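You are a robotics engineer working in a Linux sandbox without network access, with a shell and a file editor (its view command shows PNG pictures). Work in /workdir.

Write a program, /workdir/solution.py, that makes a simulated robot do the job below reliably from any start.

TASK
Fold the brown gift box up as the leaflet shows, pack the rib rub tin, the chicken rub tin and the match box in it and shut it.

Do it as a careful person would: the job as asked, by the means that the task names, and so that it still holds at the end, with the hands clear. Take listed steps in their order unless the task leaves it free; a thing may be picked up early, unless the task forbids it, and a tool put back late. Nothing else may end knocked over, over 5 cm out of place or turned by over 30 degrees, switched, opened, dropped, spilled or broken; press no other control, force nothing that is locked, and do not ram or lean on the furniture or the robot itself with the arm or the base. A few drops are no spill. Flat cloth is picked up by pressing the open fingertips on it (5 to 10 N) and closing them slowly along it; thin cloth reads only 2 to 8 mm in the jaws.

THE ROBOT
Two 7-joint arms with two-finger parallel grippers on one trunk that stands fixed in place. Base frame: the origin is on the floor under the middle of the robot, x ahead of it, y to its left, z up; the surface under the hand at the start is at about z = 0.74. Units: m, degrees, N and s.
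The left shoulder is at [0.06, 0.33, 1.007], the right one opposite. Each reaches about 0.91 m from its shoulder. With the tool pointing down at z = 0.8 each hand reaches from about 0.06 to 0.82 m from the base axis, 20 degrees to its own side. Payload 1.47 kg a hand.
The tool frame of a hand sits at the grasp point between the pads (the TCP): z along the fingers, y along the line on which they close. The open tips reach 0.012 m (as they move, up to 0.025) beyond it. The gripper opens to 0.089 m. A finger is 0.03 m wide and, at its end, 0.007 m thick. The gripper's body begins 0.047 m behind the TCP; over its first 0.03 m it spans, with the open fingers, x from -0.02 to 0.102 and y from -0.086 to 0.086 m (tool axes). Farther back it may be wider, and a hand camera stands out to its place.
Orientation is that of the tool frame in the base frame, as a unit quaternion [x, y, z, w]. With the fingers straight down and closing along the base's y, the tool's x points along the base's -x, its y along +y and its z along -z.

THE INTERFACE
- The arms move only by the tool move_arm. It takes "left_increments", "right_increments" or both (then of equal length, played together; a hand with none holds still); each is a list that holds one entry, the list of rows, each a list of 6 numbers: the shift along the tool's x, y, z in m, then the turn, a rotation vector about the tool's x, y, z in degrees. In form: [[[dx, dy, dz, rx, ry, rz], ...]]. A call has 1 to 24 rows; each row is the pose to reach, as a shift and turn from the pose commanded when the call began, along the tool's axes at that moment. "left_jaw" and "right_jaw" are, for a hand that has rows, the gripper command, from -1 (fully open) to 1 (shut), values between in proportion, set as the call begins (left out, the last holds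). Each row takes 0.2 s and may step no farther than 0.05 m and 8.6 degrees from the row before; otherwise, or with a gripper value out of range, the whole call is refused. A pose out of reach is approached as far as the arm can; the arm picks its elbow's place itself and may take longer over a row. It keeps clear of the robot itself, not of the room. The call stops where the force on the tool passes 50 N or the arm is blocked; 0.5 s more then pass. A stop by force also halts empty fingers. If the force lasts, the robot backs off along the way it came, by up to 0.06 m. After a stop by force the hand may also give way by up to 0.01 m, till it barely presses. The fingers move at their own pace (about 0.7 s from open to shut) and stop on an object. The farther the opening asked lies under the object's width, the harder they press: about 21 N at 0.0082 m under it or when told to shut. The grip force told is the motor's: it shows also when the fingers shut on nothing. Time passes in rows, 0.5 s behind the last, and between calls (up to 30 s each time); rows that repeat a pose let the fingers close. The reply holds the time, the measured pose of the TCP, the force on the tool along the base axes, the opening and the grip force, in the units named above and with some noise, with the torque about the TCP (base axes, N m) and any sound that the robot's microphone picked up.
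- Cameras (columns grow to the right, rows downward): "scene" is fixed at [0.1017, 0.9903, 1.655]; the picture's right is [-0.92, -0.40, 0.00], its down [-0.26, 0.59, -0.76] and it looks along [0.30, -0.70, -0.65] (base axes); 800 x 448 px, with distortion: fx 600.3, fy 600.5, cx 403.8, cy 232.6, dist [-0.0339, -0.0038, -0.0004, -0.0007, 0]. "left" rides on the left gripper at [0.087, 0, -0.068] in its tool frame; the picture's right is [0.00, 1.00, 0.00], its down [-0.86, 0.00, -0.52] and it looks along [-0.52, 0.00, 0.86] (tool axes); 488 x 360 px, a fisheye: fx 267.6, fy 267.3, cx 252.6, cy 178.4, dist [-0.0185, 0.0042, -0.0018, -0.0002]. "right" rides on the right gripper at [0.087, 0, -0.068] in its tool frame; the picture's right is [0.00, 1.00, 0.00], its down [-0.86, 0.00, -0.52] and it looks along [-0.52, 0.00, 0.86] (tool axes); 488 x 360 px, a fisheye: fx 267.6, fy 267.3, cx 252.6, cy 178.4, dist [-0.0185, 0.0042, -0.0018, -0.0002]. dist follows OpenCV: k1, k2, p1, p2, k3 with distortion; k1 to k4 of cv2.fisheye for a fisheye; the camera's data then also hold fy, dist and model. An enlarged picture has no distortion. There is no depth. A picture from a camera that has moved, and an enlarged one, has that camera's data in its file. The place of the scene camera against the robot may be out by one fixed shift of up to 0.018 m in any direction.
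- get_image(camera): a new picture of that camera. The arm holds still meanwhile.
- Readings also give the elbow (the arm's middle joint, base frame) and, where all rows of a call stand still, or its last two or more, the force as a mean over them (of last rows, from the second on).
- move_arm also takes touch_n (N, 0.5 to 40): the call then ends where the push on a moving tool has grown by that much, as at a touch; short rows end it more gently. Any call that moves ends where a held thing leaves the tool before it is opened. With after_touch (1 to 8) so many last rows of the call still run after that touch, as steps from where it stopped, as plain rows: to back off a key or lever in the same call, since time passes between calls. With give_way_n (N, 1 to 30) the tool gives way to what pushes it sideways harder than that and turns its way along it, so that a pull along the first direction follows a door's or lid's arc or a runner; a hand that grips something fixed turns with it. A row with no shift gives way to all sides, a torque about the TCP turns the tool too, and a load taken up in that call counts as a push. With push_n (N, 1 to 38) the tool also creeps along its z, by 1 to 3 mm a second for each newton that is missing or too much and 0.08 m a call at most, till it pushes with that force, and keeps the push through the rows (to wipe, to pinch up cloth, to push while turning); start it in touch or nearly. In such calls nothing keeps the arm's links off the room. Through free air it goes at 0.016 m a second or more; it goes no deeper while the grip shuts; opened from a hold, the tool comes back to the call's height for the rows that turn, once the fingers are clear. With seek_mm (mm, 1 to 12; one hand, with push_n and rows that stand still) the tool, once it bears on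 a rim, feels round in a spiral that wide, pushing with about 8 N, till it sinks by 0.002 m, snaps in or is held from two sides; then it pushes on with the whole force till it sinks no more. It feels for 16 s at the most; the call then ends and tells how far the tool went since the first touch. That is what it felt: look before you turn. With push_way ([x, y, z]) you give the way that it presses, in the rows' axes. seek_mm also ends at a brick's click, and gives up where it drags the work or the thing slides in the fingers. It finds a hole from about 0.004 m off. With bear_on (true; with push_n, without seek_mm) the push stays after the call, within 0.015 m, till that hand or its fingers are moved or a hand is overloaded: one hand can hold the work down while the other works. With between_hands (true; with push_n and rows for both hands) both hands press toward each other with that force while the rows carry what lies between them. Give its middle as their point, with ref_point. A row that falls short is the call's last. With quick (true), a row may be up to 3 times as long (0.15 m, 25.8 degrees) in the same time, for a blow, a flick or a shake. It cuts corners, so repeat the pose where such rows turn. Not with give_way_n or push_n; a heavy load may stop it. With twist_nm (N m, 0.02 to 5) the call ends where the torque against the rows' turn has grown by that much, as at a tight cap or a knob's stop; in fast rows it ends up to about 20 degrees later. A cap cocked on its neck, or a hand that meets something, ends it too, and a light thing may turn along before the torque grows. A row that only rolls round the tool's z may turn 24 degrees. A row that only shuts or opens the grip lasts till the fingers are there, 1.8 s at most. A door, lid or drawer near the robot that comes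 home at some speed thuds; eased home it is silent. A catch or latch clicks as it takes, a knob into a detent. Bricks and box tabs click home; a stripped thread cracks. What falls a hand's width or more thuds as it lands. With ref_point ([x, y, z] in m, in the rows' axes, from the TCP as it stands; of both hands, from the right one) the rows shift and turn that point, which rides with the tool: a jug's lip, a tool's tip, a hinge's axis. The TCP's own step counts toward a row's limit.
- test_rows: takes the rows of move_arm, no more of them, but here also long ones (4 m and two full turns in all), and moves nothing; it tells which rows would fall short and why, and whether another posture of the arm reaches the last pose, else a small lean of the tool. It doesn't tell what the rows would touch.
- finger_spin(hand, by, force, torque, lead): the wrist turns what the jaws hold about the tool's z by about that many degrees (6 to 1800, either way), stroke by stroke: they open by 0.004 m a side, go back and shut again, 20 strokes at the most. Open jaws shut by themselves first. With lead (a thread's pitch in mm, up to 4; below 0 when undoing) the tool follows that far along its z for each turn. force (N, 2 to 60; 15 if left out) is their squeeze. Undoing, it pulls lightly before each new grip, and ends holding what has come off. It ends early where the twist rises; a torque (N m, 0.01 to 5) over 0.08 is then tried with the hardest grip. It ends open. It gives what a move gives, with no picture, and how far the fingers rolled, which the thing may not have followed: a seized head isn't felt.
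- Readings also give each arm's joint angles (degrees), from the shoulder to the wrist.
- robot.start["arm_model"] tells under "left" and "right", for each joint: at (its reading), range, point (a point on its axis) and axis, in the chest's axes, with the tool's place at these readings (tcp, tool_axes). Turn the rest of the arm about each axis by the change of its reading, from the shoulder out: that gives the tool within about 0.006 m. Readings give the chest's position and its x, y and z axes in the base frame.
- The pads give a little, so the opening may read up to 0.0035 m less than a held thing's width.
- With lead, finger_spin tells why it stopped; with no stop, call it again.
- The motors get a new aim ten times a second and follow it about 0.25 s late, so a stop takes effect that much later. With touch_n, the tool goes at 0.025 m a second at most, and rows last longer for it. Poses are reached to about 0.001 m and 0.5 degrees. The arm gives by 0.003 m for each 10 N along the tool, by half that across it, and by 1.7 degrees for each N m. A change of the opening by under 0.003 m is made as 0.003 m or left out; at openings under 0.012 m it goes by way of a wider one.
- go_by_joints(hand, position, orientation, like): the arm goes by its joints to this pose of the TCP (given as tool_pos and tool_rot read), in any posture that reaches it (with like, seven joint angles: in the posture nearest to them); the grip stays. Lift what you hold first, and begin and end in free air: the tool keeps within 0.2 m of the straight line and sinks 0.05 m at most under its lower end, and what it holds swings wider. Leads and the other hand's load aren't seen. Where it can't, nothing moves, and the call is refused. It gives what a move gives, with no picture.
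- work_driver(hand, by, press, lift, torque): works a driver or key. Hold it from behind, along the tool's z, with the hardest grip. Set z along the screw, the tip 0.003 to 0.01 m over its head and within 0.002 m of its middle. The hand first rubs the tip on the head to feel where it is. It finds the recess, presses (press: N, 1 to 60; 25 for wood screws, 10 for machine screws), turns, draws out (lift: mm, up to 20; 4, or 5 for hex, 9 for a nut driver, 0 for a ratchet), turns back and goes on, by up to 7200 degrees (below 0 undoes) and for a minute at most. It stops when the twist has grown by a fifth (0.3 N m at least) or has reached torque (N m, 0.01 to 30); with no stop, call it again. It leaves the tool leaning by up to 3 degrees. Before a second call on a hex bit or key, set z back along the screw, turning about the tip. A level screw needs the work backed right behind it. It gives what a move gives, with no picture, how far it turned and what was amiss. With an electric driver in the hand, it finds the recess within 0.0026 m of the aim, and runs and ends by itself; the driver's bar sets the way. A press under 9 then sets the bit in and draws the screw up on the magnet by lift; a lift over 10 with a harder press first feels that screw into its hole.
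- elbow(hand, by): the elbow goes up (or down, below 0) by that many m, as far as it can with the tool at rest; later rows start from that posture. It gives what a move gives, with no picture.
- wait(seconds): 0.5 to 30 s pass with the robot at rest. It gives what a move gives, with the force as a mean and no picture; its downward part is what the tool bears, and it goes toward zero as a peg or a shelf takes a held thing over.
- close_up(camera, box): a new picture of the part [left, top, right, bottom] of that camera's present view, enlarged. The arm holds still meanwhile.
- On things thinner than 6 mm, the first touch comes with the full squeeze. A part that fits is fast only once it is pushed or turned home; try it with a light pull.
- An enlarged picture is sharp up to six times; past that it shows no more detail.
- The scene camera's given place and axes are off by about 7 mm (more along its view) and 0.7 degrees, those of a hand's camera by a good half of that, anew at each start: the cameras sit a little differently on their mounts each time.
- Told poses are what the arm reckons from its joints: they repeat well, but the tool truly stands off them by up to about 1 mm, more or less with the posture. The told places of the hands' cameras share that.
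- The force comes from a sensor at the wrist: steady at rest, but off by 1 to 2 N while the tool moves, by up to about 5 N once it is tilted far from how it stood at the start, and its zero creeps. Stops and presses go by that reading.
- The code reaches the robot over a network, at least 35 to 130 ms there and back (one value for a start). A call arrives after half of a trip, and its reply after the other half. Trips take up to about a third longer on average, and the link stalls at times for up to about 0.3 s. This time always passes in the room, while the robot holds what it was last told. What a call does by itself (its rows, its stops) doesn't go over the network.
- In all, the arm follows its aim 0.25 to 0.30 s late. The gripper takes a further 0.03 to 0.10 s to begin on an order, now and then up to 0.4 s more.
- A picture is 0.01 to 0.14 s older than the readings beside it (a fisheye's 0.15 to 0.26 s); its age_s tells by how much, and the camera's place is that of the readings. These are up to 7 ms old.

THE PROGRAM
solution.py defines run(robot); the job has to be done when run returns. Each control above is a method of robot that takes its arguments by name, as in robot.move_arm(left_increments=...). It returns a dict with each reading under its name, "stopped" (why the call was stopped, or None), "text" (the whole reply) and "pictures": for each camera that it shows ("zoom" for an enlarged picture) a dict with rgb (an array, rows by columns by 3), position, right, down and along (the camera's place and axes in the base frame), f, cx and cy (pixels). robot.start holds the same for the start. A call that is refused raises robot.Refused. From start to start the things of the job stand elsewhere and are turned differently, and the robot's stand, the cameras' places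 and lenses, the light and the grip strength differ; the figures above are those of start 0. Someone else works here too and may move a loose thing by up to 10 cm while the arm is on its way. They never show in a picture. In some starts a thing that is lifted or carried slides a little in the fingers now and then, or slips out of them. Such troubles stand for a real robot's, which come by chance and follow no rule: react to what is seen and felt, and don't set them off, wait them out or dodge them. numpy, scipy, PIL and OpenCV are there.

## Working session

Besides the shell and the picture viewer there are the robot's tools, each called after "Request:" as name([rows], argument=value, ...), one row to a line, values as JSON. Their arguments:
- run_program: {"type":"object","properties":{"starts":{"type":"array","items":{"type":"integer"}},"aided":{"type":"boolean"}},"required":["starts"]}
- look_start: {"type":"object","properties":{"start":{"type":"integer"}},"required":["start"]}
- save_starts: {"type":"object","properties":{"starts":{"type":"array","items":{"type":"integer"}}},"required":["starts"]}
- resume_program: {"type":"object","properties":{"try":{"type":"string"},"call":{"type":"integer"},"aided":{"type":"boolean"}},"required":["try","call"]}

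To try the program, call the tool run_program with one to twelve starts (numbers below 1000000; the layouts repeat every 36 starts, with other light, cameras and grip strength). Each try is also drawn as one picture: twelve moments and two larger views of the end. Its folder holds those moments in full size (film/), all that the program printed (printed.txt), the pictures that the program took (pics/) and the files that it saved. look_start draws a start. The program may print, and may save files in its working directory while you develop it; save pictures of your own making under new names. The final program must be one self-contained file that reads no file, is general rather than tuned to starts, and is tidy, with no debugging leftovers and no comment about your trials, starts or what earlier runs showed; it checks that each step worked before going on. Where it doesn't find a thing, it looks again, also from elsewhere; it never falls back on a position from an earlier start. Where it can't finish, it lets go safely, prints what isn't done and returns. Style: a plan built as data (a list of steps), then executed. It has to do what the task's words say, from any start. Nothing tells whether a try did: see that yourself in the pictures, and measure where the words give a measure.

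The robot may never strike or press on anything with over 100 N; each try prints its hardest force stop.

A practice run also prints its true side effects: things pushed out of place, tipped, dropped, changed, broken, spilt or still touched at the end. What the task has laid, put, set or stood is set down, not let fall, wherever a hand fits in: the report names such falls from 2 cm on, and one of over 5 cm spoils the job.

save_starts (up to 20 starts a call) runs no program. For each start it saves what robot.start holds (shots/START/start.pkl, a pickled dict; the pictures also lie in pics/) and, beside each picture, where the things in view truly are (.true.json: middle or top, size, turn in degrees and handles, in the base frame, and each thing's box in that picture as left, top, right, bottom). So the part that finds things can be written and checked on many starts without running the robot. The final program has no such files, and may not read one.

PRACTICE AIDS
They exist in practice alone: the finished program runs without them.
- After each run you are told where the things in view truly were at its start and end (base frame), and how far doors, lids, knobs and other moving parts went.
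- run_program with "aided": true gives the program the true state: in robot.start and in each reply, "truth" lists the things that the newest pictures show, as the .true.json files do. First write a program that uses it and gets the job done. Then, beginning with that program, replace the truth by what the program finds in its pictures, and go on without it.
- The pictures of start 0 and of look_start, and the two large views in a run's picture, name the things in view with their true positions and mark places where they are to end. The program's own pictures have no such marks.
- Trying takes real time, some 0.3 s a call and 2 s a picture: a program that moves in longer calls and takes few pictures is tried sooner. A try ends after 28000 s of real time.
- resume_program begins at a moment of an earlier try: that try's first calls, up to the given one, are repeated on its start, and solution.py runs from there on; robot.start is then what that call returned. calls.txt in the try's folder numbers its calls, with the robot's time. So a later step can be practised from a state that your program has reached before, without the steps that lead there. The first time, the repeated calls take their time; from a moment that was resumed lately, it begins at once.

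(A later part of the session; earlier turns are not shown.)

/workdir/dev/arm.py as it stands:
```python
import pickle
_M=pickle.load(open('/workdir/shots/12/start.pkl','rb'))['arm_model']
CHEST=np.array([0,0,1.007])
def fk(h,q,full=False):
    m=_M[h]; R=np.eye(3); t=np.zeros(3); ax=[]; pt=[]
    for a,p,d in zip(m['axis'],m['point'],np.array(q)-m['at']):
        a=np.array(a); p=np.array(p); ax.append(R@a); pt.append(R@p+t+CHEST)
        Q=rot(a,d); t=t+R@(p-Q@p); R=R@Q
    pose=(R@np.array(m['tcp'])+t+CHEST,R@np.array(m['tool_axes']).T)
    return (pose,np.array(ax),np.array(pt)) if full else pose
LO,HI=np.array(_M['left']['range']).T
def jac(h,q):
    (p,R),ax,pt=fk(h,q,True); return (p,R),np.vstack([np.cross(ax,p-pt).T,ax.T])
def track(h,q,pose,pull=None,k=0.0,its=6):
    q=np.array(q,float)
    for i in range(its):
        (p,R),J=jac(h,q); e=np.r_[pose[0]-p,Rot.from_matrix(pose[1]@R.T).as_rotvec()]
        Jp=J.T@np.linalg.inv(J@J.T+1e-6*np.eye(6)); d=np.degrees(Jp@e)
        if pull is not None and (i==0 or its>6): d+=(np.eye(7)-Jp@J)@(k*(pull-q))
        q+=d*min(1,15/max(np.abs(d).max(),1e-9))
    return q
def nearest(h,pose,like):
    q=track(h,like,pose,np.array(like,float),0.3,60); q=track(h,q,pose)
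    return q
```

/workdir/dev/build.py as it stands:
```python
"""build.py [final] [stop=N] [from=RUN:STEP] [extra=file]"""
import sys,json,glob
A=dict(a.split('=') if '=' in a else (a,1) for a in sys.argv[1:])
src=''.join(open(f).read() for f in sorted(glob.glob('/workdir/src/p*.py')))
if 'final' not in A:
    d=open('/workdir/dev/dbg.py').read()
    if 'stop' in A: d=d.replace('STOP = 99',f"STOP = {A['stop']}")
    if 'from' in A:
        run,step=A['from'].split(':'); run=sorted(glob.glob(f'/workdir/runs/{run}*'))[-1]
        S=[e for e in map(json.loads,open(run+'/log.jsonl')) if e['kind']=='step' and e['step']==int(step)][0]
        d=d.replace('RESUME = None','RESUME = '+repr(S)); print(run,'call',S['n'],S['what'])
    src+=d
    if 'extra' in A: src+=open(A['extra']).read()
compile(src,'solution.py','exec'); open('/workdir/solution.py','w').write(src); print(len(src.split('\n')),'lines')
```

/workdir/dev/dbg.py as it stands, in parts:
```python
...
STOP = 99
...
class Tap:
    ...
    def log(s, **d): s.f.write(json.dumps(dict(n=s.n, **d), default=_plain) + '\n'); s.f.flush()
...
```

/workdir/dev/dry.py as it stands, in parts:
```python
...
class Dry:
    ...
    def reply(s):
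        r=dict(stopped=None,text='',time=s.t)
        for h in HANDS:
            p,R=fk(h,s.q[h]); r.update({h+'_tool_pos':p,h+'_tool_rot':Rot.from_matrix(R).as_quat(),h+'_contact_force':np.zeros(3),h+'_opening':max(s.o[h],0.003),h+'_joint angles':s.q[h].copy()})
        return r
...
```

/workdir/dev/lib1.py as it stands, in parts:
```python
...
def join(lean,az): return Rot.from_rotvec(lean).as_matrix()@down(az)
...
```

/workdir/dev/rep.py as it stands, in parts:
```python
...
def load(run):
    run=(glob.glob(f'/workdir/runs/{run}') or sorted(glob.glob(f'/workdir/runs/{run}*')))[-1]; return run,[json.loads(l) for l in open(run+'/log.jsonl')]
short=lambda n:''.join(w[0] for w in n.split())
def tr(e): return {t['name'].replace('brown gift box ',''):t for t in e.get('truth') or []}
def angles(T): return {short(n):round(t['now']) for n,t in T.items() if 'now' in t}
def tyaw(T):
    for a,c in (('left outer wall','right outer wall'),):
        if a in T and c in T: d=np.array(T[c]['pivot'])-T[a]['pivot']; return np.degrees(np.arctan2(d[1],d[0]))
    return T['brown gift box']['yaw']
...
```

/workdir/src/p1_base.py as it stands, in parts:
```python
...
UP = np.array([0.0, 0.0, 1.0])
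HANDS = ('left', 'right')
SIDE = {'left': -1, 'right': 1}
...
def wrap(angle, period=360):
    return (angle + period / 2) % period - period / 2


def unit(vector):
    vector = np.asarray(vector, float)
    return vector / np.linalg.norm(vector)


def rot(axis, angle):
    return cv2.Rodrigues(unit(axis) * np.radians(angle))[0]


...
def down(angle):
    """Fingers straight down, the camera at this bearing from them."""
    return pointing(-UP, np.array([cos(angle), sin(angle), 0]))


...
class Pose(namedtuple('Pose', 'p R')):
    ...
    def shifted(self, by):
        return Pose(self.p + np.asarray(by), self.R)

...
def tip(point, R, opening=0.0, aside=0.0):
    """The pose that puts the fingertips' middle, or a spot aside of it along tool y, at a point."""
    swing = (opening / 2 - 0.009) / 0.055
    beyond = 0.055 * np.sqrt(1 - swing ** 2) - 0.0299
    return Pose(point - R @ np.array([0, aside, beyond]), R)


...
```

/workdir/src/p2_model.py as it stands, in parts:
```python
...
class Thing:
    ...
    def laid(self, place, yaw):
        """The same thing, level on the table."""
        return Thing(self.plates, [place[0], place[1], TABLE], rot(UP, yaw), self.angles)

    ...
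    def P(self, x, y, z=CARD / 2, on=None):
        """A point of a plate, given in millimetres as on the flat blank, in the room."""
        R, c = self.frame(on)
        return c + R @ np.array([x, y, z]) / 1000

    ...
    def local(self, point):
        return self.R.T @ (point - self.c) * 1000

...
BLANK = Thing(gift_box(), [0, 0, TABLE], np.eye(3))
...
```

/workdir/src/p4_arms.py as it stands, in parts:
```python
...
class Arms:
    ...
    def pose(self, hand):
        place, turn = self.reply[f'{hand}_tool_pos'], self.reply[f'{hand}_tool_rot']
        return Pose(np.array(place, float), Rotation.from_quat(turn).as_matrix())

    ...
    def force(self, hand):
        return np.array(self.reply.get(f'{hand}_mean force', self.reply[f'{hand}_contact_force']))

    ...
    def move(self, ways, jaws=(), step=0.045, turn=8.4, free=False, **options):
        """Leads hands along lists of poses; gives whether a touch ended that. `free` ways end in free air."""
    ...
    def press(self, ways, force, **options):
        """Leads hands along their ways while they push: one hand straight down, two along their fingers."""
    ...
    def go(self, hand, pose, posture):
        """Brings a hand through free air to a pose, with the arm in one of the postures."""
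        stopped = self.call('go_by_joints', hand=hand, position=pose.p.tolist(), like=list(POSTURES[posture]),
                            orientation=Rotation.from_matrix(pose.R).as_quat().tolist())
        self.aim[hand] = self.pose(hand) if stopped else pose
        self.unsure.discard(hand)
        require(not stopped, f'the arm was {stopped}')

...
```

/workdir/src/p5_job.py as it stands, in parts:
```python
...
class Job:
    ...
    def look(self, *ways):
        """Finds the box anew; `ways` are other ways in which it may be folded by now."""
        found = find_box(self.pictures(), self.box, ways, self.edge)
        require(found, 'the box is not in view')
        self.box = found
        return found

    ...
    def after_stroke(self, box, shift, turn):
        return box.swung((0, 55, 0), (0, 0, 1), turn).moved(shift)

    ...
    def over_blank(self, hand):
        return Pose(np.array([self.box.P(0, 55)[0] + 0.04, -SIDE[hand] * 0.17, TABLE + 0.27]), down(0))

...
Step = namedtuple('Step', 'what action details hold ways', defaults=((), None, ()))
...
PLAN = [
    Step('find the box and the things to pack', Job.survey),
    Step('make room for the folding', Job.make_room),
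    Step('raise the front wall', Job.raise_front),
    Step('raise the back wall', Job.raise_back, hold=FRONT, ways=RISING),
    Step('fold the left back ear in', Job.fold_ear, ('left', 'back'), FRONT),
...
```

```bash
cd /workdir && cut -c1-230 runs/038_start23/probe.txt; ls runs; git -C /workdir log --oneline 2>/dev/null | head
```

```text
0.058 0.12 57 0.19 right hand would fall short: row 12, 13, 14, 15, 16, 17, 18, 19, 20, 21, 22, 23 (row 12: the arm would meet the robot's body; short by 0.003 m and 0.0 degrees; no clear posture reaches the last pose from here)
0.058 0.12 57 0.21 right hand would fall short: row 18, 19, 20, 21, 22, 23 (row 18: the arm would meet the robot's body; short by 0.006 m and 0.0 degrees; no clear posture reaches the last pose from here)
0.058 0.12 57 0.23 right hand would fall short: row 19, 20, 21, 22, 23 (row 19: the arm would meet the robot's body; short by 0.007 m and 0.0 degrees; no clear posture reaches the last pose from here; it does with the tool turned 
0.058 0.12 57 0.25 right hand would fall short: row 20, 21, 22, 23 (row 20: the arm would meet the robot's body; short by 0.007 m and 0.0 degrees; no clear posture reaches the last pose from here; it does with the tool turned by [
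0.058 0.12 65 0.19 right hand would fall short: row 13, 14, 15, 16, 17, 18, 19, 20, 21, 22, 23 (row 13: the arm would meet the robot's body; short by 0.004 m and 0.0 degrees; no clear posture reaches the last pose from here)
0.058 0.12 65 0.21 right hand would fall short: row 19, 20, 21, 22, 23 (row 19: the arm would meet the robot's body; short by 0.004 m and 0.0 degrees; no clear posture reaches the last pose from here; it does with the tool turned 
0.058 0.12 65 0.23 right hand would fall short: row 21, 22, 23 (row 21: the arm would meet the robot's body; short by 0.007 m and 0.0 degrees; no clear posture reaches the last pose from here; it does with the tool turned by [0.0,
0.058 0.12 65 0.25 right hand would fall short: row 22, 23 (row 22: the arm would meet the robot's body; short by 0.005 m and 0.0 degrees; no clear posture reaches the last pose from here; it does with the tool turned by [0.0, 15.
0.058 0.12 72 0.19 right hand would fall short: row 13, 14, 15, 16, 17, 18, 19, 20, 21, 22, 23 (row 13: the arm would meet the robot's body; short by 0.004 m and 0.0 degrees; no clear posture reaches the last pose from here)
0.058 0.12 72 0.21 right hand would fall short: row 20, 21, 22, 23 (row 20: the arm would meet the robot's body; short by 0.004 m and 0.0 degrees; no clear posture reaches the last pose from here; it does with the tool turned by [
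0.058 0.12 72 0.23 right hand would fall short: row 22, 23 (row 22: the arm would meet the robot's body; short by 0.003 m and 0.0 degrees; no clear posture reaches the last pose from here; it does with the tool turned by [0.0, 15.
0.058 0.12 72 0.25 every row is in reach
0.058 0.12 80 0.19 right hand would fall short: row 14, 15, 16, 17, 18, 19, 20, 21, 22, 23 (row 14: the arm would meet the robot's body; short by 0.006 m and 0.0 degrees; no clear posture reaches the last pose from here)
0.058 0.12 80 0.21 right hand would fall short: row 22, 23 (row 22: the arm would meet the robot's body; short by 0.006 m and 0.0 degrees; no clear posture reaches the last pose from here; it does with the tool turned by [0.0, 15.
0.058 0.12 80 0.23 every row is in reach
0.058 0.12 80 0.25 every row is in reach
0.058 0.05 57 0.19 right hand would fall short: row 12, 13, 14, 15, 16, 17, 18, 19, 20, 21, 22, 23 (row 12: the arm would meet the robot's body; short by 0.004 m and 0.0 degrees; no clear posture reaches the last pose from here)
0.058 0.05 57 0.21 right hand would fall short: row 18, 19, 20, 21, 22, 23 (row 18: the arm would meet the robot's body; short by 0.006 m and 0.0 degrees; no clear posture reaches the last pose from here)
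0.058 0.05 57 0.23 right hand would fall short: row 19, 20, 21, 22, 23 (row 19: the arm would meet the robot's body; short by 0.007 m and 0.0 degrees; no clear posture reaches the last pose from here; it does with the tool turned 
0.058 0.05 57 0.25 right hand would fall short: row 20, 21, 22, 23 (row 20: the arm would meet the robot's body; short by 0.007 m and 0.0 degrees; no clear posture reaches the last pose from here; it does with the tool turned by [
0.058 0.05 65 0.19 right hand would fall short: row 13, 14, 15, 16, 17, 18, 19, 20, 21, 22, 23 (row 13: the arm would meet the robot's body; short by 0.004 m and 0.0 degrees; no clear posture reaches the last pose from here)
0.058 0.05 65 0.21 right hand would fall short: row 19, 20, 21, 22, 23 (row 19: the arm would meet the robot's body; short by 0.004 m and 0.0 degrees; no clear posture reaches the last pose from here; it does with the tool turned 
0.058 0.05 65 0.23 right hand would fall short: row 21, 22, 23 (row 21: the arm would meet the robot's body; short by 0.007 m and 0.0 degrees; no clear posture reaches the last pose from here; it does with the tool turned by [0.0,
0.058 0.05 65 0.25 right hand would fall short: row 22, 23 (row 22: the arm would meet the robot's body; short by 0.005 m and 0.0 degrees; no clear posture reaches the last pose from here; it does with the tool turned by [0.0, 15.
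0.058 0.05 72 0.19 right hand would fall short: row 13, 14, 15, 16, 17, 18, 19, 20, 21, 22, 23 (row 13: the arm would meet the robot's body; short by 0.004 m and 0.0 degrees; no clear posture reaches the last pose from here)
0.058 0.05 72 0.21 right hand would fall short: row 20, 21, 22, 23 (row 20: the arm would meet the robot's body; short by 0.004 m and 0.0 degrees; no clear posture reaches the last pose from here; it does with the tool turned by [
0.058 0.05 72 0.23 right hand would fall short: row 22, 23 (row 22: the arm would meet the robot's body; short by 0.003 m and 0.0 degrees; no clear posture reaches the last pose from here; it does with the tool turned by [0.0, 15.
0.058 0.05 72 0.25 every row is in reach
0.058 0.05 80 0.19 right hand would fall short: row 14, 15, 16, 17, 18, 19, 20, 21, 22, 23 (row 14: the arm would meet the robot's body; short by 0.006 m and 0.0 degrees; no clear posture reaches the last pose from here)
0.058 0.05 80 0.21 right hand would fall short: row 22, 23 (row 22: the arm would meet the robot's body; short by 0.006 m and 0.0 degrees; no clear posture reaches the last pose from here; it does with the tool turned by [0.0, 15.
0.058 0.05 80 0.23 every row is in reach
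0.058 0.05 80 0.25 every row is in reach
0.058 -0.02 57 0.19 right hand would fall short: row 12, 13, 14, 15, 16, 17, 18, 19, 20, 21, 22, 23 (row 12: the arm would meet the robot's body; short by 0.004 m and 0.0 degrees; no clear posture reaches the last pose from here)
0.058 -0.02 57 0.21 right hand would fall short: row 18, 19, 20, 21, 22, 23 (row 18: the arm would meet the robot's body; short by 0.006 m and 0.0 degrees; no clear posture reaches the last pose from here)
0.058 -0.02 57 0.23 right hand would fall short: row 19, 20, 21, 22, 23 (row 19: the arm would meet the robot's body; short by 0.007 m and 0.0 degrees; no clear posture reaches the last pose from here; it does with the tool turned
0.058 -0.02 57 0.25 right hand would fall short: row 20, 21, 22, 23 (row 20: the arm would meet the robot's body; short by 0.007 m and 0.0 degrees; no clear posture reaches the last pose from here; it does with the tool turned by 
0.058 -0.02 65 0.19 right hand would fall short: row 13, 14, 15, 16, 17, 18, 19, 20, 21, 22, 23 (row 13: the arm would meet the robot's body; short by 0.004 m and 0.0 degrees; no clear posture reaches the last pose from here)
0.058 -0.02 65 0.21 right hand would fall short: row 19, 20, 21, 22, 23 (row 19: the arm would meet the robot's body; short by 0.004 m and 0.0 degrees; no clear posture reaches the last pose from here; it does with the tool turned
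0.058 -0.02 65 0.23 right hand would fall short: row 21, 22, 23 (row 21: the arm would meet the robot's body; short by 0.007 m and 0.0 degrees; no clear posture reaches the last pose from here; it does with the tool turned by [0.0
0.058 -0.02 65 0.25 right hand would fall short: row 22, 23 (row 22: the arm would meet the robot's body; short by 0.005 m and 0.0 degrees; no clear posture reaches the last pose from here; it does with the tool turned by [0.0, 15
0.058 -0.02 72 0.19 right hand would fall short: row 13, 14, 15, 16, 17, 18, 19, 20, 21, 22, 23 (row 13: the arm would meet the robot's body; short by 0.004 m and 0.0 degrees; no clear posture reaches the last pose from here)
0.058 -0.02 72 0.21 right hand would fall short: row 20, 21, 22, 23 (row 20: the arm would meet the robot's body; short by 0.004 m and 0.0 degrees; no clear posture reaches the last pose from here; it does with the tool turned by 
0.058 -0.02 72 0.23 right hand would fall short: row 22, 23 (row 22: the arm would meet the robot's body; short by 0.003 m and 0.0 degrees; no clear posture reaches the last pose from here; it does with the tool turned by [0.0, 15
0.058 -0.02 72 0.25 every row is in reach
0.058 -0.02 80 0.19 right hand would fall short: row 14, 15, 16, 17, 18, 19, 20, 21, 22, 23 (row 14: the arm would meet the robot's body; short by 0.006 m and 0.0 degrees; no clear posture reaches the last pose from here)
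0.058 -0.02 80 0.21 right hand would fall short: row 22, 23 (row 22: the arm would meet the robot's body; short by 0.006 m and 0.0 degrees; no clear posture reaches the last pose from here; it does with the tool turned by [0.0, 15
0.058 -0.02 80 0.23 every row is in reach
0.058 -0.02 80 0.25 every row is in reach
0.085 0.05 57 0.19 right hand would fall short: row 12, 13, 14, 15, 16, 17, 18, 19, 20, 21, 22, 23 (row 12: the arm would meet the robot's body; short by 0.007 m and 0.0 degrees; no clear posture reaches the last pose from here)
0.085 0.05 57 0.21 right hand would fall short: row 13, 14, 15, 16, 17, 18, 19, 20, 21, 22, 23 (row 13: the arm would meet the robot's body; short by 0.004 m and 0.0 degrees; no clear posture reaches the last pose from here)
0.085 0.05 57 0.23 right hand would fall short: row 18, 19, 20, 21, 22, 23 (row 18: the arm would meet the robot's body; short by 0.006 m and 0.0 degrees; no clear posture reaches the last pose from here; it does with the tool tur
0.085 0.05 57 0.25 right hand would fall short: row 19, 20, 21, 22, 23 (row 19: the arm would meet the robot's body; short by 0.006 m and 0.0 degrees; no clear posture reaches the last pose from here; it does with the tool turned 
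0.085 0.05 65 0.19 right hand would fall short: row 13, 14, 15, 16, 17, 18, 19, 20, 21, 22, 23 (row 13: the arm would meet the robot's body; short by 0.007 m and 0.0 degrees; no clear posture reaches the last pose from here)
0.085 0.05 65 0.21 right hand would fall short: row 13, 14, 15, 16, 17, 18, 19, 20, 21, 22, 23 (row 13: the arm would meet the robot's body; short by 0.003 m and 0.0 degrees; no clear posture reaches the last pose from here)
0.085 0.05 65 0.23 right hand would fall short: row 20, 21, 22, 23 (row 20: the arm would meet the robot's body; short by 0.006 m and 0.0 degrees; no clear posture reaches the last pose from here; it does with the tool turned by [
0.085 0.05 65 0.25 right hand would fall short: row 21, 22, 23 (row 21: the arm would meet the robot's body; short by 0.003 m and 0.0 degrees; no clear posture reaches the last pose from here; it does with the tool turned by [0.0,
0.085 0.05 72 0.19 right hand would fall short: row 14, 15, 16, 17, 18, 19, 20, 21, 22, 23 (row 14: the arm would meet the robot's body; short by 0.007 m and 0.0 degrees; no clear posture reaches the last pose from here)
0.085 0.05 72 0.21 right hand would fall short: row 15, 16, 17, 18, 19, 20, 21, 22, 23 (row 15: the arm would meet the robot's body; short by 0.007 m and 0.0 degrees; no clear posture reaches the last pose from here)
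0.085 0.05 72 0.23 right hand would fall short: row 21, 22, 23 (row 21: the arm would meet the robot's body; short by 0.003 m and 0.0 degrees; no clear posture reaches the last pose from here; it does with the tool turned by [0.0,
0.085 0.05 72 0.25 every row is in reach
0.085 0.05 80 0.19 right hand would fall short: row 15, 16, 17, 18, 19, 20, 21, 22, 23 (row 15: the arm would meet the robot's body; short by 0.006 m and 0.0 degrees; no clear posture reaches the last pose from here)
0.085 0.05 80 0.21 right hand would fall short: row 15, 16, 17, 18, 19, 20, 21, 22, 23 (row 15: the arm would meet the robot's body; short by 0.003 m and 0.0 degrees; no clear posture reaches the last pose from here)
0.085 0.05 80 0.23 every row is in reach
0.085 0.05 80 0.25 every row is in reach
003_start4
004_start12
005_start12
006_start12
007_start12
008_start12
009_start12
010_start12
011_start12
012_start12
013_start12
014_start12
015_start12
016_start12
017_start12
018_start12
019_start12
020_start12
021_start12
022_start27
022_start9
023_start12
024_start12
025_start12
026_start12
027_start12
028_start12
029_start12
030_start12
031_start12
032_start12
033_start0
033_start10
033_start18
033_start19
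033_start2
033_start23
033_start28
033_start29
033_start3
033_start30
033_start33
033_start34
034_start12
035_start12
036_start12
037_start19
037_start2
037_start23
037_start30
038_start19
038_start23
```

```bash
cd /workdir && ls dev; cat dev/dry2.py; cat dev/dbg.py; python3 dev/rep.py 037_start19 2 4 -v | cut -c1-200 | sed -n '/#13[89]/,/#16[0-3]/p' | head -40
```

```text
arm.py
build.py
clear.py
d1.py
d2.py
dbg.py
dry.py
dry2.py
e1.py
e10.py
e11.py
e12.py
e13.py
e14.py
e2.py
e3.py
e4.py
e5.py
e6.py
e7.py
e8.py
e9.py
f.sh
geo.py
inbox.py
j1.py
j2.py
j3.py
lib0.py
lib1.py
lib2.py
model.py
mont.py
off1.py
off2.py
ov.py
rect.py
rep.py
s1.py
s2.py
t1.py
t2.py
tops.py
"""Kinematic stand-in for the robot: postures and clearances of the plan. usage: dry2.py edge first last [best tags]"""
import sys,pickle
for f in ('p1_base','p2_model','p3_see','p4_arms','p5_job'): exec(open(f'/workdir/src/{f}.py').read())
Rot=Rotation; np.set_printoptions(precision=2,suppress=True,linewidth=200)
def tipz(o): return 0.055*np.sqrt(1-((o/2-0.009)/0.055)**2)-0.0299
_c=open('/workdir/dev/clear.py').read().split('\n',1)[1].replace("SAMP={n:_samples(v[3]) for n,v in PANELS.items()}","PANELS=BLANK.plates; SAMP={n:_samples(v.outline*1000) for n,v in PANELS.items()}")
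exec(_c); exec(open('/workdir/dev/arm.py').read())
def between(a,b,t): return Pose(*a).toward(Pose(*b),t)
def apart(a,b): return Pose(*a).gap(Pose(*b))[1]
_d=open('/workdir/dev/dry.py').read(); _d=_d[_d.index('def links'):].replace('s.job.B if s.job and getattr(s.job,\'still\',True) else None','s.job.box if s.moving else None').replace('s.job.B','s.job.box'); exec(_d)
class Dry2(Dry):
    moving=False
    def name(s):
        f=sys._getframe()
        while not (f.f_code.co_name in vars(Job) and f.f_code.co_name!='hold'): f=f.f_back
        s.tag=f.f_code.co_name[:12]+f':{f.f_lineno}'
    def move_arm(s,**k):
        s.name(); r=Dry.move_arm(s,**k)
        if k.get('touch_n')==4 and len(k.get('left_increments',k.get('right_increments'))[0])<24: r['stopped']='stopped in row 1 as was asked'
        if k.get('push_n')==15: r['text']='click click'
        return r
    def go_by_joints(s,**k): s.name(); s.tag=s.tag+' '+[n for n,v in POSTURES.items() if list(v)==k['like']][0]; return Dry.go_by_joints(s,**k)
    def check(s,res,B=None):
        Dry.check(s,res,B); e=s.job.edge
        for h in HANDS:
            p,R=fk(h,s.q[h]); W=np.vstack([q/1000@R.T+p for _,q in skin(s.o[h])]); rad=np.zeros(len(W))
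            for n,a,b,r in links(h,s.q[h]): W=np.vstack([W,np.linspace(a,b,6)]); rad=np.r_[rad,[r]*6]
            z=W[:,2]-TABLE; d=(e+0.49+0.8*np.clip(z,0,0.3)-W[:,0])*0.78-rad; k=f'{h[0]}~leaflet'; res[k]=min(res.get(k,1e9),d[z<0.33].min()*1000 if (z<0.33).any() else 1e9)
            s.low+=[(s.tag,*w[:2]) for w,r in zip(W,rad) if w[2]-r<TABLE+0.024]
def setup(edge,quiet=False):
    r=Dry2(); r.low=[]; j=Job(r); r.job=j; j.edge=edge; j.box=BLANK.laid((edge+0.17,-0.03),-80); r.quiet=quiet
    j.items={n:block(*ITEMS[n][1:]).laid(p,y) for n,p,y in (('match box',(edge+0.15,0.42),79),('rib rub tin',(edge+0.12,-0.46),140),('chicken rub tin',(edge+0.28,-0.38),20))}
    Job.look=lambda s,*a:s.box; Job.search_box=lambda s,*a:None; P={}; globals()['find_packed']=lambda v,n,b:(P.setdefault(n,[None,(dict(m=-66,r=62,c=-4)[n[0]],4)])).pop(0); globals()['fit_item']=lambda v,g:Fit(g,30,0,{}); Job.survey=lambda s:s.look_round(); Arms.views=lambda s,h=HANDS:[]; globals()['left_behind']=lambda *a:False; Job.see_item=lambda s,*a:True; Arms.has=lambda s,*a:None
    return r,j
if __name__=='__main__':
    r,j=setup(float(sys.argv[1])); a,b=int(sys.argv[2]),int(sys.argv[3]); only='-q' in sys.argv; r.moving='-m' in sys.argv
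    _rep=r.report
    def rep(hs,worst,res):
        if only and min([w[0] for w in worst.values()])>=15 and min(res.values(),default=99)>=r.show: return
        _rep(hs,worst,res)
    r.report=rep
    for i,st in enumerate(PLAN[:b]):
        r.quiet=i<a
        if i==a: r.runs=[]
        if i>=a: print('##',i,st.what)
        if st.hold: j.hold(*st.hold)
        getattr(j,st.action.__name__)(*st.details)
    r.quiet=False; print('time',r.t)
    best(r.runs,[t for t,*_ in r.runs if any(t.endswith(' '+w) for w in sys.argv[4:])])


# ---- development harness
import json, sys, time
RESUME = None
STOP = 99
TRUE = {'front': 'front wall', 'back': 'back wall', 'lid': 'lid', 'flap': 'tuck flap'}
for _s in HANDS:
    TRUE.update({f'{_s} front ear': f'{_s} front ear', f'{_s} back ear': f'{_s} back ear', f'{_s} outer': f'{_s} outer wall', f'{_s} top': f'{_s} wall top', f'{_s} inner': f'{_s} inner wall', f'{_s} wing': f'{_s} lid wing'})
def _plain(v):
    if isinstance(v, Thing): return dict(c=v.c.tolist(), R=v.R.tolist(), a={k: float(x) for k, x in v.angles.items()})
    if isinstance(v, (np.ndarray, np.generic)): return v.tolist()
    if callable(v): return v.__name__
    return str(v)
class Tap:
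    def __init__(s, robot):
        s._r = robot; s.start = robot.start; s.Refused = robot.Refused; s.n = RESUME['n'] if RESUME else 0; s.f = open('log.jsonl', 'w'); s.t = robot.start['time']
    def log(s, **d): s.f.write(json.dumps(dict(n=s.n, **d), default=_plain) + '\n'); s.f.flush()
    def __getattr__(s, name):
        def f(**k):
            fr = sys._getframe(); at = []
            while fr:
                if fr.f_code.co_name in vars(Job): at.append(f'{fr.f_code.co_name}:{fr.f_lineno}')
                fr = fr.f_back
            aim = {h: [*s.job.arms.aim[h].p, *Rotation.from_matrix(s.job.arms.aim[h].R).as_quat()] for h in HANDS}
            try: r = getattr(s._r, name)(**k)
            except s.Refused as e: s.log(kind='refused', at=at, call=name, why=str(e)); raise
            s.n += 1; s.t = r.get('time', s.t)
            last = {a: (b[0][-1] if a.endswith('increments') else b) for a, b in k.items()}
            s.log(kind='call', at=at, call=name, args=last, aim=aim, truth=r.get('truth'), heard=[l for l in r['text'].split('\n') if l.startswith(('heard', 'stops so'))], more=[l for l in r['text'].split('\n') if not l.startswith(('heard', 'stops so', 'left_', 'right_', 'time', 'chest', 'stopped'))],
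                  r={a: b for a, b in r.items() if a.startswith(('left_', 'right_', 'time', 'stopped'))})
            return r
        return f
_find_box, _fit, _find_item, _find_packed, _fit_item = find_box, fit, find_item, find_packed, fit_item
def run(robot):
    global find_box, fit, find_item, find_packed, fit_item
    tap = Tap(robot); job = tap.job = Job(tap); arms = job.arms; first = 0; fits = []
    def fit(*a, **k): fits.append(_fit(*a, **k)); return fits[-1]
    def find_box(views, guess, *a, **k):
        fits.clear(); t = time.process_time(); r = _find_box(views, guess, *a, **k)
        tap.log(kind='look', guess=guess, box=r, found=([f for f in fits if f.thing is r] or fits)[-1].found, wrong=([f for f in fits if f.thing is r] or fits)[-1].wrong, fits=len(fits), cpu=time.process_time() - t, mounts=arms.mounts, hands=[v.hand for v in views]); return r
    def find_item(views, name, *a, **k):
        fits.clear(); r = _find_item(views, name, *a, **k); tap.log(kind='item', name=name, item=r, fits=[(f.found, f.wrong) for f in fits]); return r
    def find_packed(views, name, box):
        r = _find_packed(views, name, box); tap.log(kind='packed', name=name, at=r); return r
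    def fit_item(views, guess):
        r = _fit_item(views, guess)
        if guess.c[2] > TABLE + 0.01: tap.log(kind='inhand', guess=guess, item=r.thing, found=r.found, wrong=r.wrong)
        return r
    if RESUME:
        S = RESUME; first = S['step']; mk = lambda plates, d: Thing(plates, d['c'], np.array(d['R']), d['a'])
        job.edge = S['edge']; job.box = mk(BLANK.plates, S['box']); job.items = {n: mk(block(*ITEMS[n][1:]).plates, d) for n, d in S['items'].items()}
        job.held = S['held'] and (S['held'][0] and getattr(Job, S['held'][0]), *S['held'][1:]); arms.holding = S['holding']; arms.unsure = set(S['unsure'])
        arms.aim = {h: Pose(np.array(p), np.array(R)) for h, (p, R) in S['aim'].items()}; arms.mounts = {h: np.array(m) for h, m in S['mounts'].items()}
        for k, v in S.get('more', {}).items(): setattr(job, k, v)
    for i, step in list(enumerate(PLAN))[first:STOP]:
        tap.log(kind='step', step=i, what=step.what, t=tap.t, edge=job.edge, box=job.box, items=job.items, held=job.held, holding=arms.holding, unsure=list(arms.unsure), aim=arms.aim, mounts=arms.mounts,
                more={k: v for k, v in vars(job).items() if k in ('packed',)})
        if not carry_out(job, step): print('GAVE UP at', i); return
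    tap.log(kind='step', step=min(STOP, len(PLAN)), what='end', t=tap.t, edge=job.edge, box=job.box, items=job.items, held=job.held, holding=arms.holding, unsure=list(arms.unsure), aim=arms.aim, mounts=arms.mounts)
    print('end', tap.t)
  #138 look 390/0 at [530, 54] -89 err [0, 0] 0.1  | 
  #139 213s hook_front:1001 l e=[1, -1, 0] 0.2 F=[1, 0, 0] o=79.6  | [530, 54, 741] -89.0 
  #140 215s hook_front:1002 l e=[2, -2, -6] 0.7 F=[-7, 2, 20] o=82.5  | [532, 53, 741] -89.0 
  #141 216s hook_front:1002 l e=[5, -2, 7] 0.8 F=[-4, 2, 20] o=82.8  | [532, 53, 741] -89.0 
  #142 218s hook_front:1003 r e=[0, 0, 1] 0.1 F=[1, 0, 1] o=0.0  | [532, 53, 741] -89.0 
  #143 220s hook_front:1004 r e=[0, 0, 0] 0.1 F=[1, 0, 0] o=58.0  | [532, 53, 741] -89.0 
  #144 223s hook_front:1005 r e=[0, 0, -1] 0.2 F=[-1, -1, -3] o=58.8  | [532, 53, 741] -89.0 fw=32
  #145 225s hook_front:1006 r e=[1, 1, 3] 1.4 F=[2, 2, 3] o=3.6  | [535, 53, 741] -88.0 fw=54
  #146 226s draw_back:815 l e=[-1, -145, -70] 0.0 F=[0, 0, 0] o=79.2 q=[20, 28, 4, 104, 3, 58, 23] row 2 (left hand): the held thing left the tool; the comman | [537, 51, 742] -88.0 
  #147 228s draw_back:815 l e=[1, -1, 1] 0.0 F=[0, 0, 0] o=79.2  | [537, 51, 742] -88.0 
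  #148 232s stand_by:748 l e=[0, 0, -1] 0.3 F=[0, 0, 0] o=79.2  | [537, 51, 742] -88.0 
  #149 235s raise_front:985 r e=[75, 2, -12] 64.1 F=[2, 0, 3] o=2.7 q=[16, 78, 36, 30, -11, 115, -54]  | [530, 50, 741] -89.0 fw=135
  #150 236s raise_front:986 r e=[75, 2, -11] 64.2 F=[-1, 1, 0] o=20.4 q=[17, 79, 36, 29, -11, 116, -54]  | [532, 50, 741] -89.0 fw=126
  #153 look 389/0 at [531, 49] -89 err [-1, -1] 0.0 fr-29 | 
  #154 239s raise_front:987 r e=[42, 5, -16] 38.9 F=[-1, 0, 0] o=20.4 q=[19, 81, 34, 23, -9, 119, -55]  | [534, 49, 741] -89.0 
  #155 240s raise_front:988 r e=[43, 6, -16] 38.7 F=[-1, 0, -1] o=3.2 q=[19, 81, 34, 23, -9, 119, -55]  | [532, 49, 743] -89.0 fw=134
## 3 raise the back wall t=240 n=155
  #156 243s raise_back:1031 r e=[77, 6, 8] 38.7 F=[0, 0, -1] o=2.7 q=[0, 31, 32, 100, 4, 64, -57]  | [551, 42, 792] -98.0 fw=101
  #157 245s raise_back:1033 l e=[0, -1, 0] 0.1 F=[-1, 0, 0] o=79.2  | [551, 42, 792] -98.0 
  #158 248s raise_back:1034 l e=[0, 0, -1] 0.1 F=[0, 1, 0] o=50.0  | [551, 42, 792] -98.0 
  #159 249s raise_back:1035 l e=[0, 0, -1] 0.1 F=[0, 0, 0] o=0.0  | [551, 42, 792] -98.0 
  #160 250s draw_back:813 r e=[76, 6, 8] 38.7 F=[0, 0, -1] o=30.8 q=[0, 31, 32, 100, 5, 64, -57]  | [559, 37, 742] -95.0 fw=75
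```

```bash
cd /workdir && ls runs/037_start19 | head -20; sed -n '148,151p' runs/037_start19/calls.txt | cut -c1-300; python3 - <<'E'
import json,glob,collections
c=collections.Counter()
for r in glob.glob('runs/038*'):
    for l in open(r+'/log.jsonl'):
        e=json.loads(l)
        if e['kind']=='call':
            for m in e.get('more',[]): c[''.join(ch for ch in m if not ch.isdigit())[:160]]+=1
for k,v in c.most_common(20): print(v,k)
E
cat dev/arm.py | head -60; ls shots | head -80 | tr '\n' ' '
```

```text
calls.txt
film
film.png
log.jsonl
pics
printed.txt
solution.py
148 231.7 s go_by_joints
149 234.9 s move_arm
150 236.3 s move_arm
151 237.5 s wait
354 right joints allow a turn about the tool's z of: [., -.]
346 left joints allow a turn about the tool's z of: [., -.]
112 taken
import pickle
_M=pickle.load(open('/workdir/shots/12/start.pkl','rb'))['arm_model']
CHEST=np.array([0,0,1.007])
def fk(h,q,full=False):
    m=_M[h]; R=np.eye(3); t=np.zeros(3); ax=[]; pt=[]
    for a,p,d in zip(m['axis'],m['point'],np.array(q)-m['at']):
        a=np.array(a); p=np.array(p); ax.append(R@a); pt.append(R@p+t+CHEST)
        Q=rot(a,d); t=t+R@(p-Q@p); R=R@Q
    pose=(R@np.array(m['tcp'])+t+CHEST,R@np.array(m['tool_axes']).T)
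    return (pose,np.array(ax),np.array(pt)) if full else pose
LO,HI=np.array(_M['left']['range']).T
def jac(h,q):
    (p,R),ax,pt=fk(h,q,True); return (p,R),np.vstack([np.cross(ax,p-pt).T,ax.T])
def track(h,q,pose,pull=None,k=0.0,its=6):
    q=np.array(q,float)
    for i in range(its):
        (p,R),J=jac(h,q); e=np.r_[pose[0]-p,Rot.from_matrix(pose[1]@R.T).as_rotvec()]
        Jp=J.T@np.linalg.inv(J@J.T+1e-6*np.eye(6)); d=np.degrees(Jp@e)
        if pull is not None and (i==0 or its>6): d+=(np.eye(7)-Jp@J)@(k*(pull-q))
        q+=d*min(1,15/max(np.abs(d).max(),1e-9))
    return q
def nearest(h,pose,like):
    q=track(h,like,pose,np.array(like,float),0.3,60); q=track(h,q,pose)
    return q
0 1 10 11 12 13 14 15 16 17 18 19 2 20 21 22 23 24 25 26 27 28 29 3 30 31 32 33 34 35 4 5 6 7 8 9 
```

```bash
cd /workdir && cat > /tmp/x.py <<'E'

def trial(job):
    arms = job.arms; out = open('trial.txt', 'w')
    for hand in HANDS: arms.go(hand, job.over_blank(hand), 'drag')
    def truth():
        T = {t['name'].replace('brown gift box ', ''): t for t in arms.reply['truth']}
        d = np.array(T['right outer wall']['pivot']) - T['left outer wall']['pivot']
        return BLANK.laid(T['brown gift box']['centre'], np.degrees(np.arctan2(d[1], d[0])))
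    job.look()
    cases = [(15, 0, 0, 8, .11), (0, 0, 0, 8, .12), (0, 0, 0.04, 8, .12), (0, 0, 0.085, 8, .12), (0, 15, 0, 8, .12), (0, -15, 0, 8, .12), (15, 0, 0, 20, .11), (15, 0, 0, 3, .11), (0, 15, 0.06, 8, .12), (0, -15, 0.06, 8, .12), (0, 0, 0.06, 4, .12)]
    for i, (tx, ty, o, N, r) in enumerate(cases):
        box = job.box; middle = box.P(0, 55, 0); turn = 30 * (1 if wrap(box.yaw - 140) < 0 else -1)
        def tips(*stations):
            return {hand: [tip(middle + rot(UP, turn * (t - 0.5)) @ (0, -SIDE[hand] * r, height), rot((1, 0, 0), SIDE[hand] * tx) @ rot((0, 1, 0), ty) @ down(0), o) for t, height in stations] for hand in HANDS}
        try:
            arms.move(tips((0, 0.05)), dict.fromkeys(HANDS, o), free=True)
            arms.move(tips((0, 0.009)), step=0.025)
            arms.press(tips(*[(0, 0.009)] * 8), N)
            F0 = [arms.force(h).round(1).tolist() for h in HANDS]
            ways = tips(*[(t, 0.009) for t in np.linspace(0, 1, 7)])
            ways = {hand: [pose.shifted(arms.aim[hand].p - way[0].p + np.array([0, 0, -0.0])) for pose in way[1:]] for hand, way in ways.items()}
            arms.move(ways, step=0.008)
            F1 = [arms.force(h).round(1).tolist() for h in HANDS]
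            arms.move(tips((1, 0.04)), step=0.012, free=True)
            arms.move({hand: [job.over_blank(hand)] for hand in HANDS})
            job.box = job.after_stroke(box, np.zeros(3), turn / 2); job.look()
            print((tx, ty, o, N, r), 'turn', turn, 'got', round(wrap(job.box.yaw - box.yaw), 1), 'shift', ((job.box.P(0, 55, 0) - middle) * 1000).round()[:2], F0, F1, file=out, flush=True)
        except Failed as e:
            print((tx, ty, o, N, r), e, file=out, flush=True); arms.move({hand: [job.over_blank(hand)] for hand in HANDS}); job.look()
PLAN[2] = Step('trial', trial); STOP = 3
E
python3 dev/build.py from=038_start23:2 extra=/tmp/x.py
```

```text
/workdir/runs/038_start23 call 40 drag
1482 lines
```

Request:
resume_program(try="038_start23", call=40, aided=true)

```text
start 23: the program ran to its end; ended at 203 s after 107 calls; force stops 0; side effects: none; picture: runs/039_start23/film.png
truly, at the start (base frame, m): brown gift box middle [0.551, 0.004, 0.741], turned 137.0 degrees; rib rub tin middle [0.335, -0.396, 0.748], turned 179.0 degrees; brown gift box inside top [0.548, 0.001, 0.743], turned 137.0 degrees; chicken rub tin middle [0.619, -0.294, 0.748], turned -10.0 degrees; match box middle [0.414, 0.338, 0.748], turned -72.0 degrees; brown gift box left lid wing middle [0.501, -0.231, 0.741], turned to 0.0 degrees (shut 90.0, open 0.0); brown gift box right outer wall middle [0.445, 0.103, 0.741], turned to 0.0 degrees (shut 90.0, open 0.0); brown gift box right wall top middle [0.416, 0.131, 0.741], turned to 0.0 degrees (shut 90.0, open 0.0); brown gift box tuck flap middle [0.344, -0.216, 0.741], turned to -0.0 degrees (shut 90.0, open 0.0); brown gift box right inner wall middle [0.388, 0.157, 0.741], turned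 to 0.0 degrees (shut 90.0, open 0.0); brown gift box right front ear middle [0.522, 0.171, 0.741], turned to -0.0 degrees (shut 90.0, open 0.0); brown gift box left back ear middle [0.58, -0.163, 0.741], turned to 0.0 degrees (shut 90.0, open 0.0); brown gift box lid middle [0.411, -0.145, 0.741], turned to 0.0 degrees (shut 90.0, open 0.0); brown gift box right back ear middle [0.383, 0.022, 0.741], turned to 0.0 degrees (shut 90.0, open 0.0); brown gift box front wall middle [0.621, 0.079, 0.741], turned to 0.0 degrees (shut 90.0, open 0.0); brown gift box back wall middle [0.48, -0.071, 0.741], turned to -0.0 degrees (shut 90.0, open 0.0)
truly, at the end (base frame, m): brown gift box middle [0.588, -0.002, 0.742], turned 140.0 degrees; rib rub tin middle [0.335, -0.396, 0.748], turned 179.0 degrees; brown gift box inside top [0.586, -0.005, 0.743], turned 140.0 degrees; chicken rub tin middle [0.579, -0.4, 0.748], turned -10.0 degrees; match box middle [0.472, 0.405, 0.748], turned -72.0 degrees; brown gift box left back ear middle [0.627, -0.167, 0.742], turned to 0.8 degrees (shut 90.0, open 0.0); brown gift box right front ear middle [0.549, 0.162, 0.742], turned to 0.1 degrees (shut 90.0, open 0.0); brown gift box left lid wing middle [0.553, -0.24, 0.742], turned to -0.0 degrees (shut 90.0, open 0.0); brown gift box front wall middle [0.654, 0.077, 0.742], turned to 0.1 degrees (shut 90.0, open 0.0); brown gift box back wall middle [0.522, -0.082, 0.742], turned to -0.0 degrees (shut 90.0, open 0.0); brown gift box left outer wall middle [0.7, -0.095, 0.742], turned to 0.0 degrees (shut 90.0, open 0.0); brown gift box lid middle [0.458, -0.16, 0.742], turned to 0.0 degrees (shut 90.0, open 0.0); brown gift box right outer wall middle [0.477, 0.09, 0.742], turned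 to 0.0 degrees (shut 90.0, open 0.0); brown gift box left wall top middle [0.731, -0.12, 0.742], turned to 0.0 degrees (shut 90.0, open 0.0); brown gift box right wall top middle [0.446, 0.116, 0.742], turned to 0.0 degrees (shut 90.0, open 0.0); brown gift box left inner wall middle [0.761, -0.145, 0.742], turned to -0.0 degrees (shut 90.0, open 0.0)
truly, parts that move: brown gift box left lid wing turns from 90 (shut) to 0 (open) degrees: 0 at the start, 0 to 0.9 on the way, -0 at the end; brown gift box right outer wall turns from 90 (shut) to 0 (open) degrees: 0 at the start, 0 to 0.1 on the way, 0 at the end; brown gift box right wall top turns from 90 (shut) to 0 (open) degrees: 0 at the start, 0 to 0 on the way, 0 at the end; brown gift box tuck flap turns from 90 (shut) to 0 (open) degrees: -0 at the start, -0 to -0 on the way, 0 at the end; brown gift box right inner wall turns from 90 (shut) to 0 (open) degrees: 0 at the start, 0 to 0 on the way, -0 at the end; brown gift box right front ear turns from 90 (shut) to 0 (open) degrees: -0 at the start, -0 to 0.1 on the way, 0.1 at the end; brown gift box left back ear turns from 90 (shut) to 0 (open) degrees: 0 at the start, 0 to 0.8 on the way, 0.8 at the end; brown gift box lid turns from 90 (shut) to 0 (open) degrees: 0 at the start, 0 to 0 on the way, 0 at the end
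end 202.4
```

```bash
cd /workdir && cat runs/039_start23/trial.txt
```

```text
(15, 0, 0, 8, 0.11) turn 30 got 1.9 shift [2. 1.] [[-1.4, 1.9, 5.6], [-2.0, -2.4, 6.2]] [[3.2, 1.4, 6.0], [-4.8, -1.1, 8.7]]
(0, 0, 0, 8, 0.12) turn 30 got 2.6 shift [ 3. -1.] [[-2.5, 1.6, 6.1], [-2.1, -0.9, 6.1]] [[3.1, 1.4, 6.3], [-4.7, -0.2, 8.8]]
(0, 0, 0.04, 8, 0.12) turn -30 got -11.8 shift [ 2. -1.] [[-2.6, 1.2, 6.1], [-2.6, -0.8, 6.2]] [[-4.7, 0.9, 8.6], [2.8, -1.1, 5.9]]
(0, 0, 0.085, 8, 0.12) turn 30 got 9.6 shift [8. 2.] [[-2.8, 1.0, 5.7], [-2.0, -0.4, 6.2]] [[3.0, 0.7, 4.6], [-4.7, 0.1, 8.3]]
(0, 15, 0, 8, 0.12) turn 30 got 3.5 shift [ 1. -2.] [[-0.7, 1.6, 6.9], [-1.1, -1.3, 7.2]] [[3.9, 1.5, 7.4], [-4.4, -0.9, 9.3]]
(0, -15, 0, 8, 0.12) turn -30 got -10.9 shift [ 4. -4.] [[-2.6, 0.8, 6.3], [-2.3, 0.0, 6.3]] [[-5.6, 1.4, 11.4], [2.6, -0.2, 5.4]]
(15, 0, 0, 20, 0.11) turn 30 got 9.6 shift [6. 2.] [[-4.2, 5.1, 14.7], [-6.2, -6.1, 15.4]] [[7.0, 2.1, 13.8], [-8.6, -2.1, 16.4]]
(15, 0, 0, 3, 0.11) turn -30 got -6.0 shift [ 2. -2.] [[0.1, 0.6, 1.5], [-0.2, -1.2, 1.2]] [[-1.9, 0.6, 4.8], [1.4, -1.2, 3.0]]
(0, 15, 0.06, 8, 0.12) turn 30 got 8.8 shift [ 8. -1.] [[-0.2, 1.2, 6.6], [-1.3, -0.6, 7.1]] [[3.8, 1.3, 5.7], [-5.8, -0.5, 9.7]]
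(0, -15, 0.06, 8, 0.12) turn -30 got -12.9 shift [ 2. -3.] [[-2.6, 1.0, 6.6], [-2.5, -0.8, 6.2]] [[-3.9, 0.6, 7.6], [3.4, -0.7, 6.7]]
(0, 0, 0.06, 4, 0.12) turn 30 got 9.2 shift [ 2. -0.] [[-0.9, 0.5, 2.1], [-0.8, -0.2, 2.6]] [[3.1, 0.2, 5.4], [-2.9, -0.2, 5.6]]
```

```bash
cd /workdir && python3 - <<'E'
import json,glob,numpy as np,pickle
for s in range(36):
    T={t['name']:t for t in json.load(open(glob.glob(f'shots/{s}/pics/*scene.true.json')[0] if glob.glob(f'shots/{s}/pics/*scene.true.json') else glob.glob(f'shots/{s}/*scene*.true.json')[0]))} if False else None
print(glob.glob('shots/3/*'),glob.glob('shots/3/*/*'))
M=pickle.load(open('shots/12/start.pkl','rb'))['arm_model']['left']
for k in M: print(k,np.round(M[k],3).tolist() if not isinstance(M[k],str) else M[k])
E
```

```text
['shots/3/start.pkl', 'shots/3/pics'] ['shots/3/pics/000_scene.png', 'shots/3/pics/000_left.json', 'shots/3/pics/000_left.png', 'shots/3/pics/000_scene.json', 'shots/3/pics/000_scene.true.json', 'shots/3/pics/000_right.true.json', 'shots/3/pics/000_right.png', 'shots/3/pics/000_left.true.json', 'shots/3/pics/000_right.json']
at [26.94, -3.21, 3.45, 118.86, 0.2, 64.32, -149.78]
range [[-175.0, 175.0], [-116.0, 118.0], [-175.0, 175.0], [-3.0, 181.0], [-175.0, 175.0], [-95.0, 178.0], [-175.0, 175.0]]
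point [[0.06, 0.33, 0.0], [0.06, 0.33, 0.0], [0.045, 0.337, 0.292], [0.091, 0.311, 0.296], [0.386, 0.138, 0.217], [0.386, 0.138, 0.217], [0.452, 0.1, 0.12]]
axis [[0.0, 0.0, -1.0], [0.453, 0.892, 0.0], [0.05, -0.025, -0.998], [0.506, 0.863, 0.003], [-0.778, 0.455, 0.433], [0.505, 0.863, 0.0], [-0.0, 0.0, 1.0]]Traceback (most recent call last):
  File "<stdin>", line 6, in <module>
    return _wrapfunc(a, 'round', decimals=decimals, out=out)
    return _wrapit(obj, method, *args, **kwds)
    result = getattr(arr, method)(*args, **kwds)
numpy._core._exceptions._UFuncOutputCastingError: Cannot cast ufunc 'multiply' output from dtype('float64') to dtype('bool') with casting rule 'same_kind'
```

```bash
cd /workdir && cat > /tmp/x.py <<'E'

def trial(job):
    arms = job.arms; out = open('trial.txt', 'w')
    for hand in HANDS: arms.go(hand, job.over_blank(hand), 'drag')
    job.look()
    def done(what, box, middle, turn, shift, F):
        arms.move({hand: [arms.aim[hand].shifted(UP * 0.03)] for hand in HANDS}, step=0.012, free=True)
        arms.move({hand: [job.over_blank(hand)] for hand in HANDS})
        job.box = job.after_stroke(box, shift * 0.7, turn * 0.7); job.look()
        got = (job.box.P(*box.local(middle)) - middle)
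        print(what, 'yaw', round(box.yaw), 'turn', turn, 'got', round(wrap(job.box.yaw - box.yaw), 1), 'shift', (shift * 1000).round()[:2], (got * 1000).round()[:2], F, file=out, flush=True)
    def rub(what, points, turn, shift, o, N=8):
        box = job.box; middle = (points['left'] + points['right']) / 2
        def tips(*stations):
            return {hand: [tip(middle + shift * t + rot(UP, turn * t) @ (points[hand] - middle) + UP * height, down(0), o) for t, height in stations] for hand in HANDS}
        arms.move(tips((0, 0.05)), dict.fromkeys(HANDS, o), free=True)
        arms.move(tips((0, 0.007)), step=0.025)
        if N:
            arms.press(tips(*[(0, 0.007)] * 8), N)
            ways = tips(*[(t, 0.007) for t in np.linspace(0, 1, 7)])
            ways = {hand: [pose.shifted(arms.aim[hand].p - way[0].p) for pose in way[1:]] for hand, way in ways.items()}
        else: ways = tips((0, -0.001), (0, -0.001), *[(t, -0.001) for t in np.linspace(0, 1, 7)])
        arms.move(ways, step=0.008)
        done(what, box, middle, turn, shift, [arms.force(h).round(1).tolist() for h in HANDS])
    def sort(a, b): return dict(left=a, right=b) if a[1] > b[1] else dict(left=b, right=a)
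    def best(pairs, turn): return max((sort(job.box.P(*a, 0), job.box.P(*b, 0)) for a, b in pairs), key=lambda p: abs((rot(UP, turn / 2) @ unit(p['left'] - p['right']))[1]))
    m = job.box.P(0, 55, 0)
    for test in (
        lambda: rub('shift', {h: m + (0, -SIDE[h] * 0.12, 0) for h in HANDS}, 0, np.array([0, -0.08 * np.sign(m[1]), 0]), 0.05),
        lambda: rub('far', best([((225, 0), (-225, 0)), ((0, 300), (0, -105)), ((125, 215), (-135, -97)), ((-125, 215), (135, -97))], 30), 30, np.zeros(3), 0.025),
        lambda: rub('edge', best([((222, 85), (-222, -85)), ((-115, 300), (190, -102))], -35), -35, np.zeros(3), 0, 0)):
        try: test()
        except Failed as e:
            print(e, file=out, flush=True); arms.move({hand: [job.over_blank(hand)] for hand in HANDS}); job.look()
PLAN[1] = Step('trial', trial); STOP = 2
E
python3 dev/build.py extra=/tmp/x.py
```

```text
1487 lines
```

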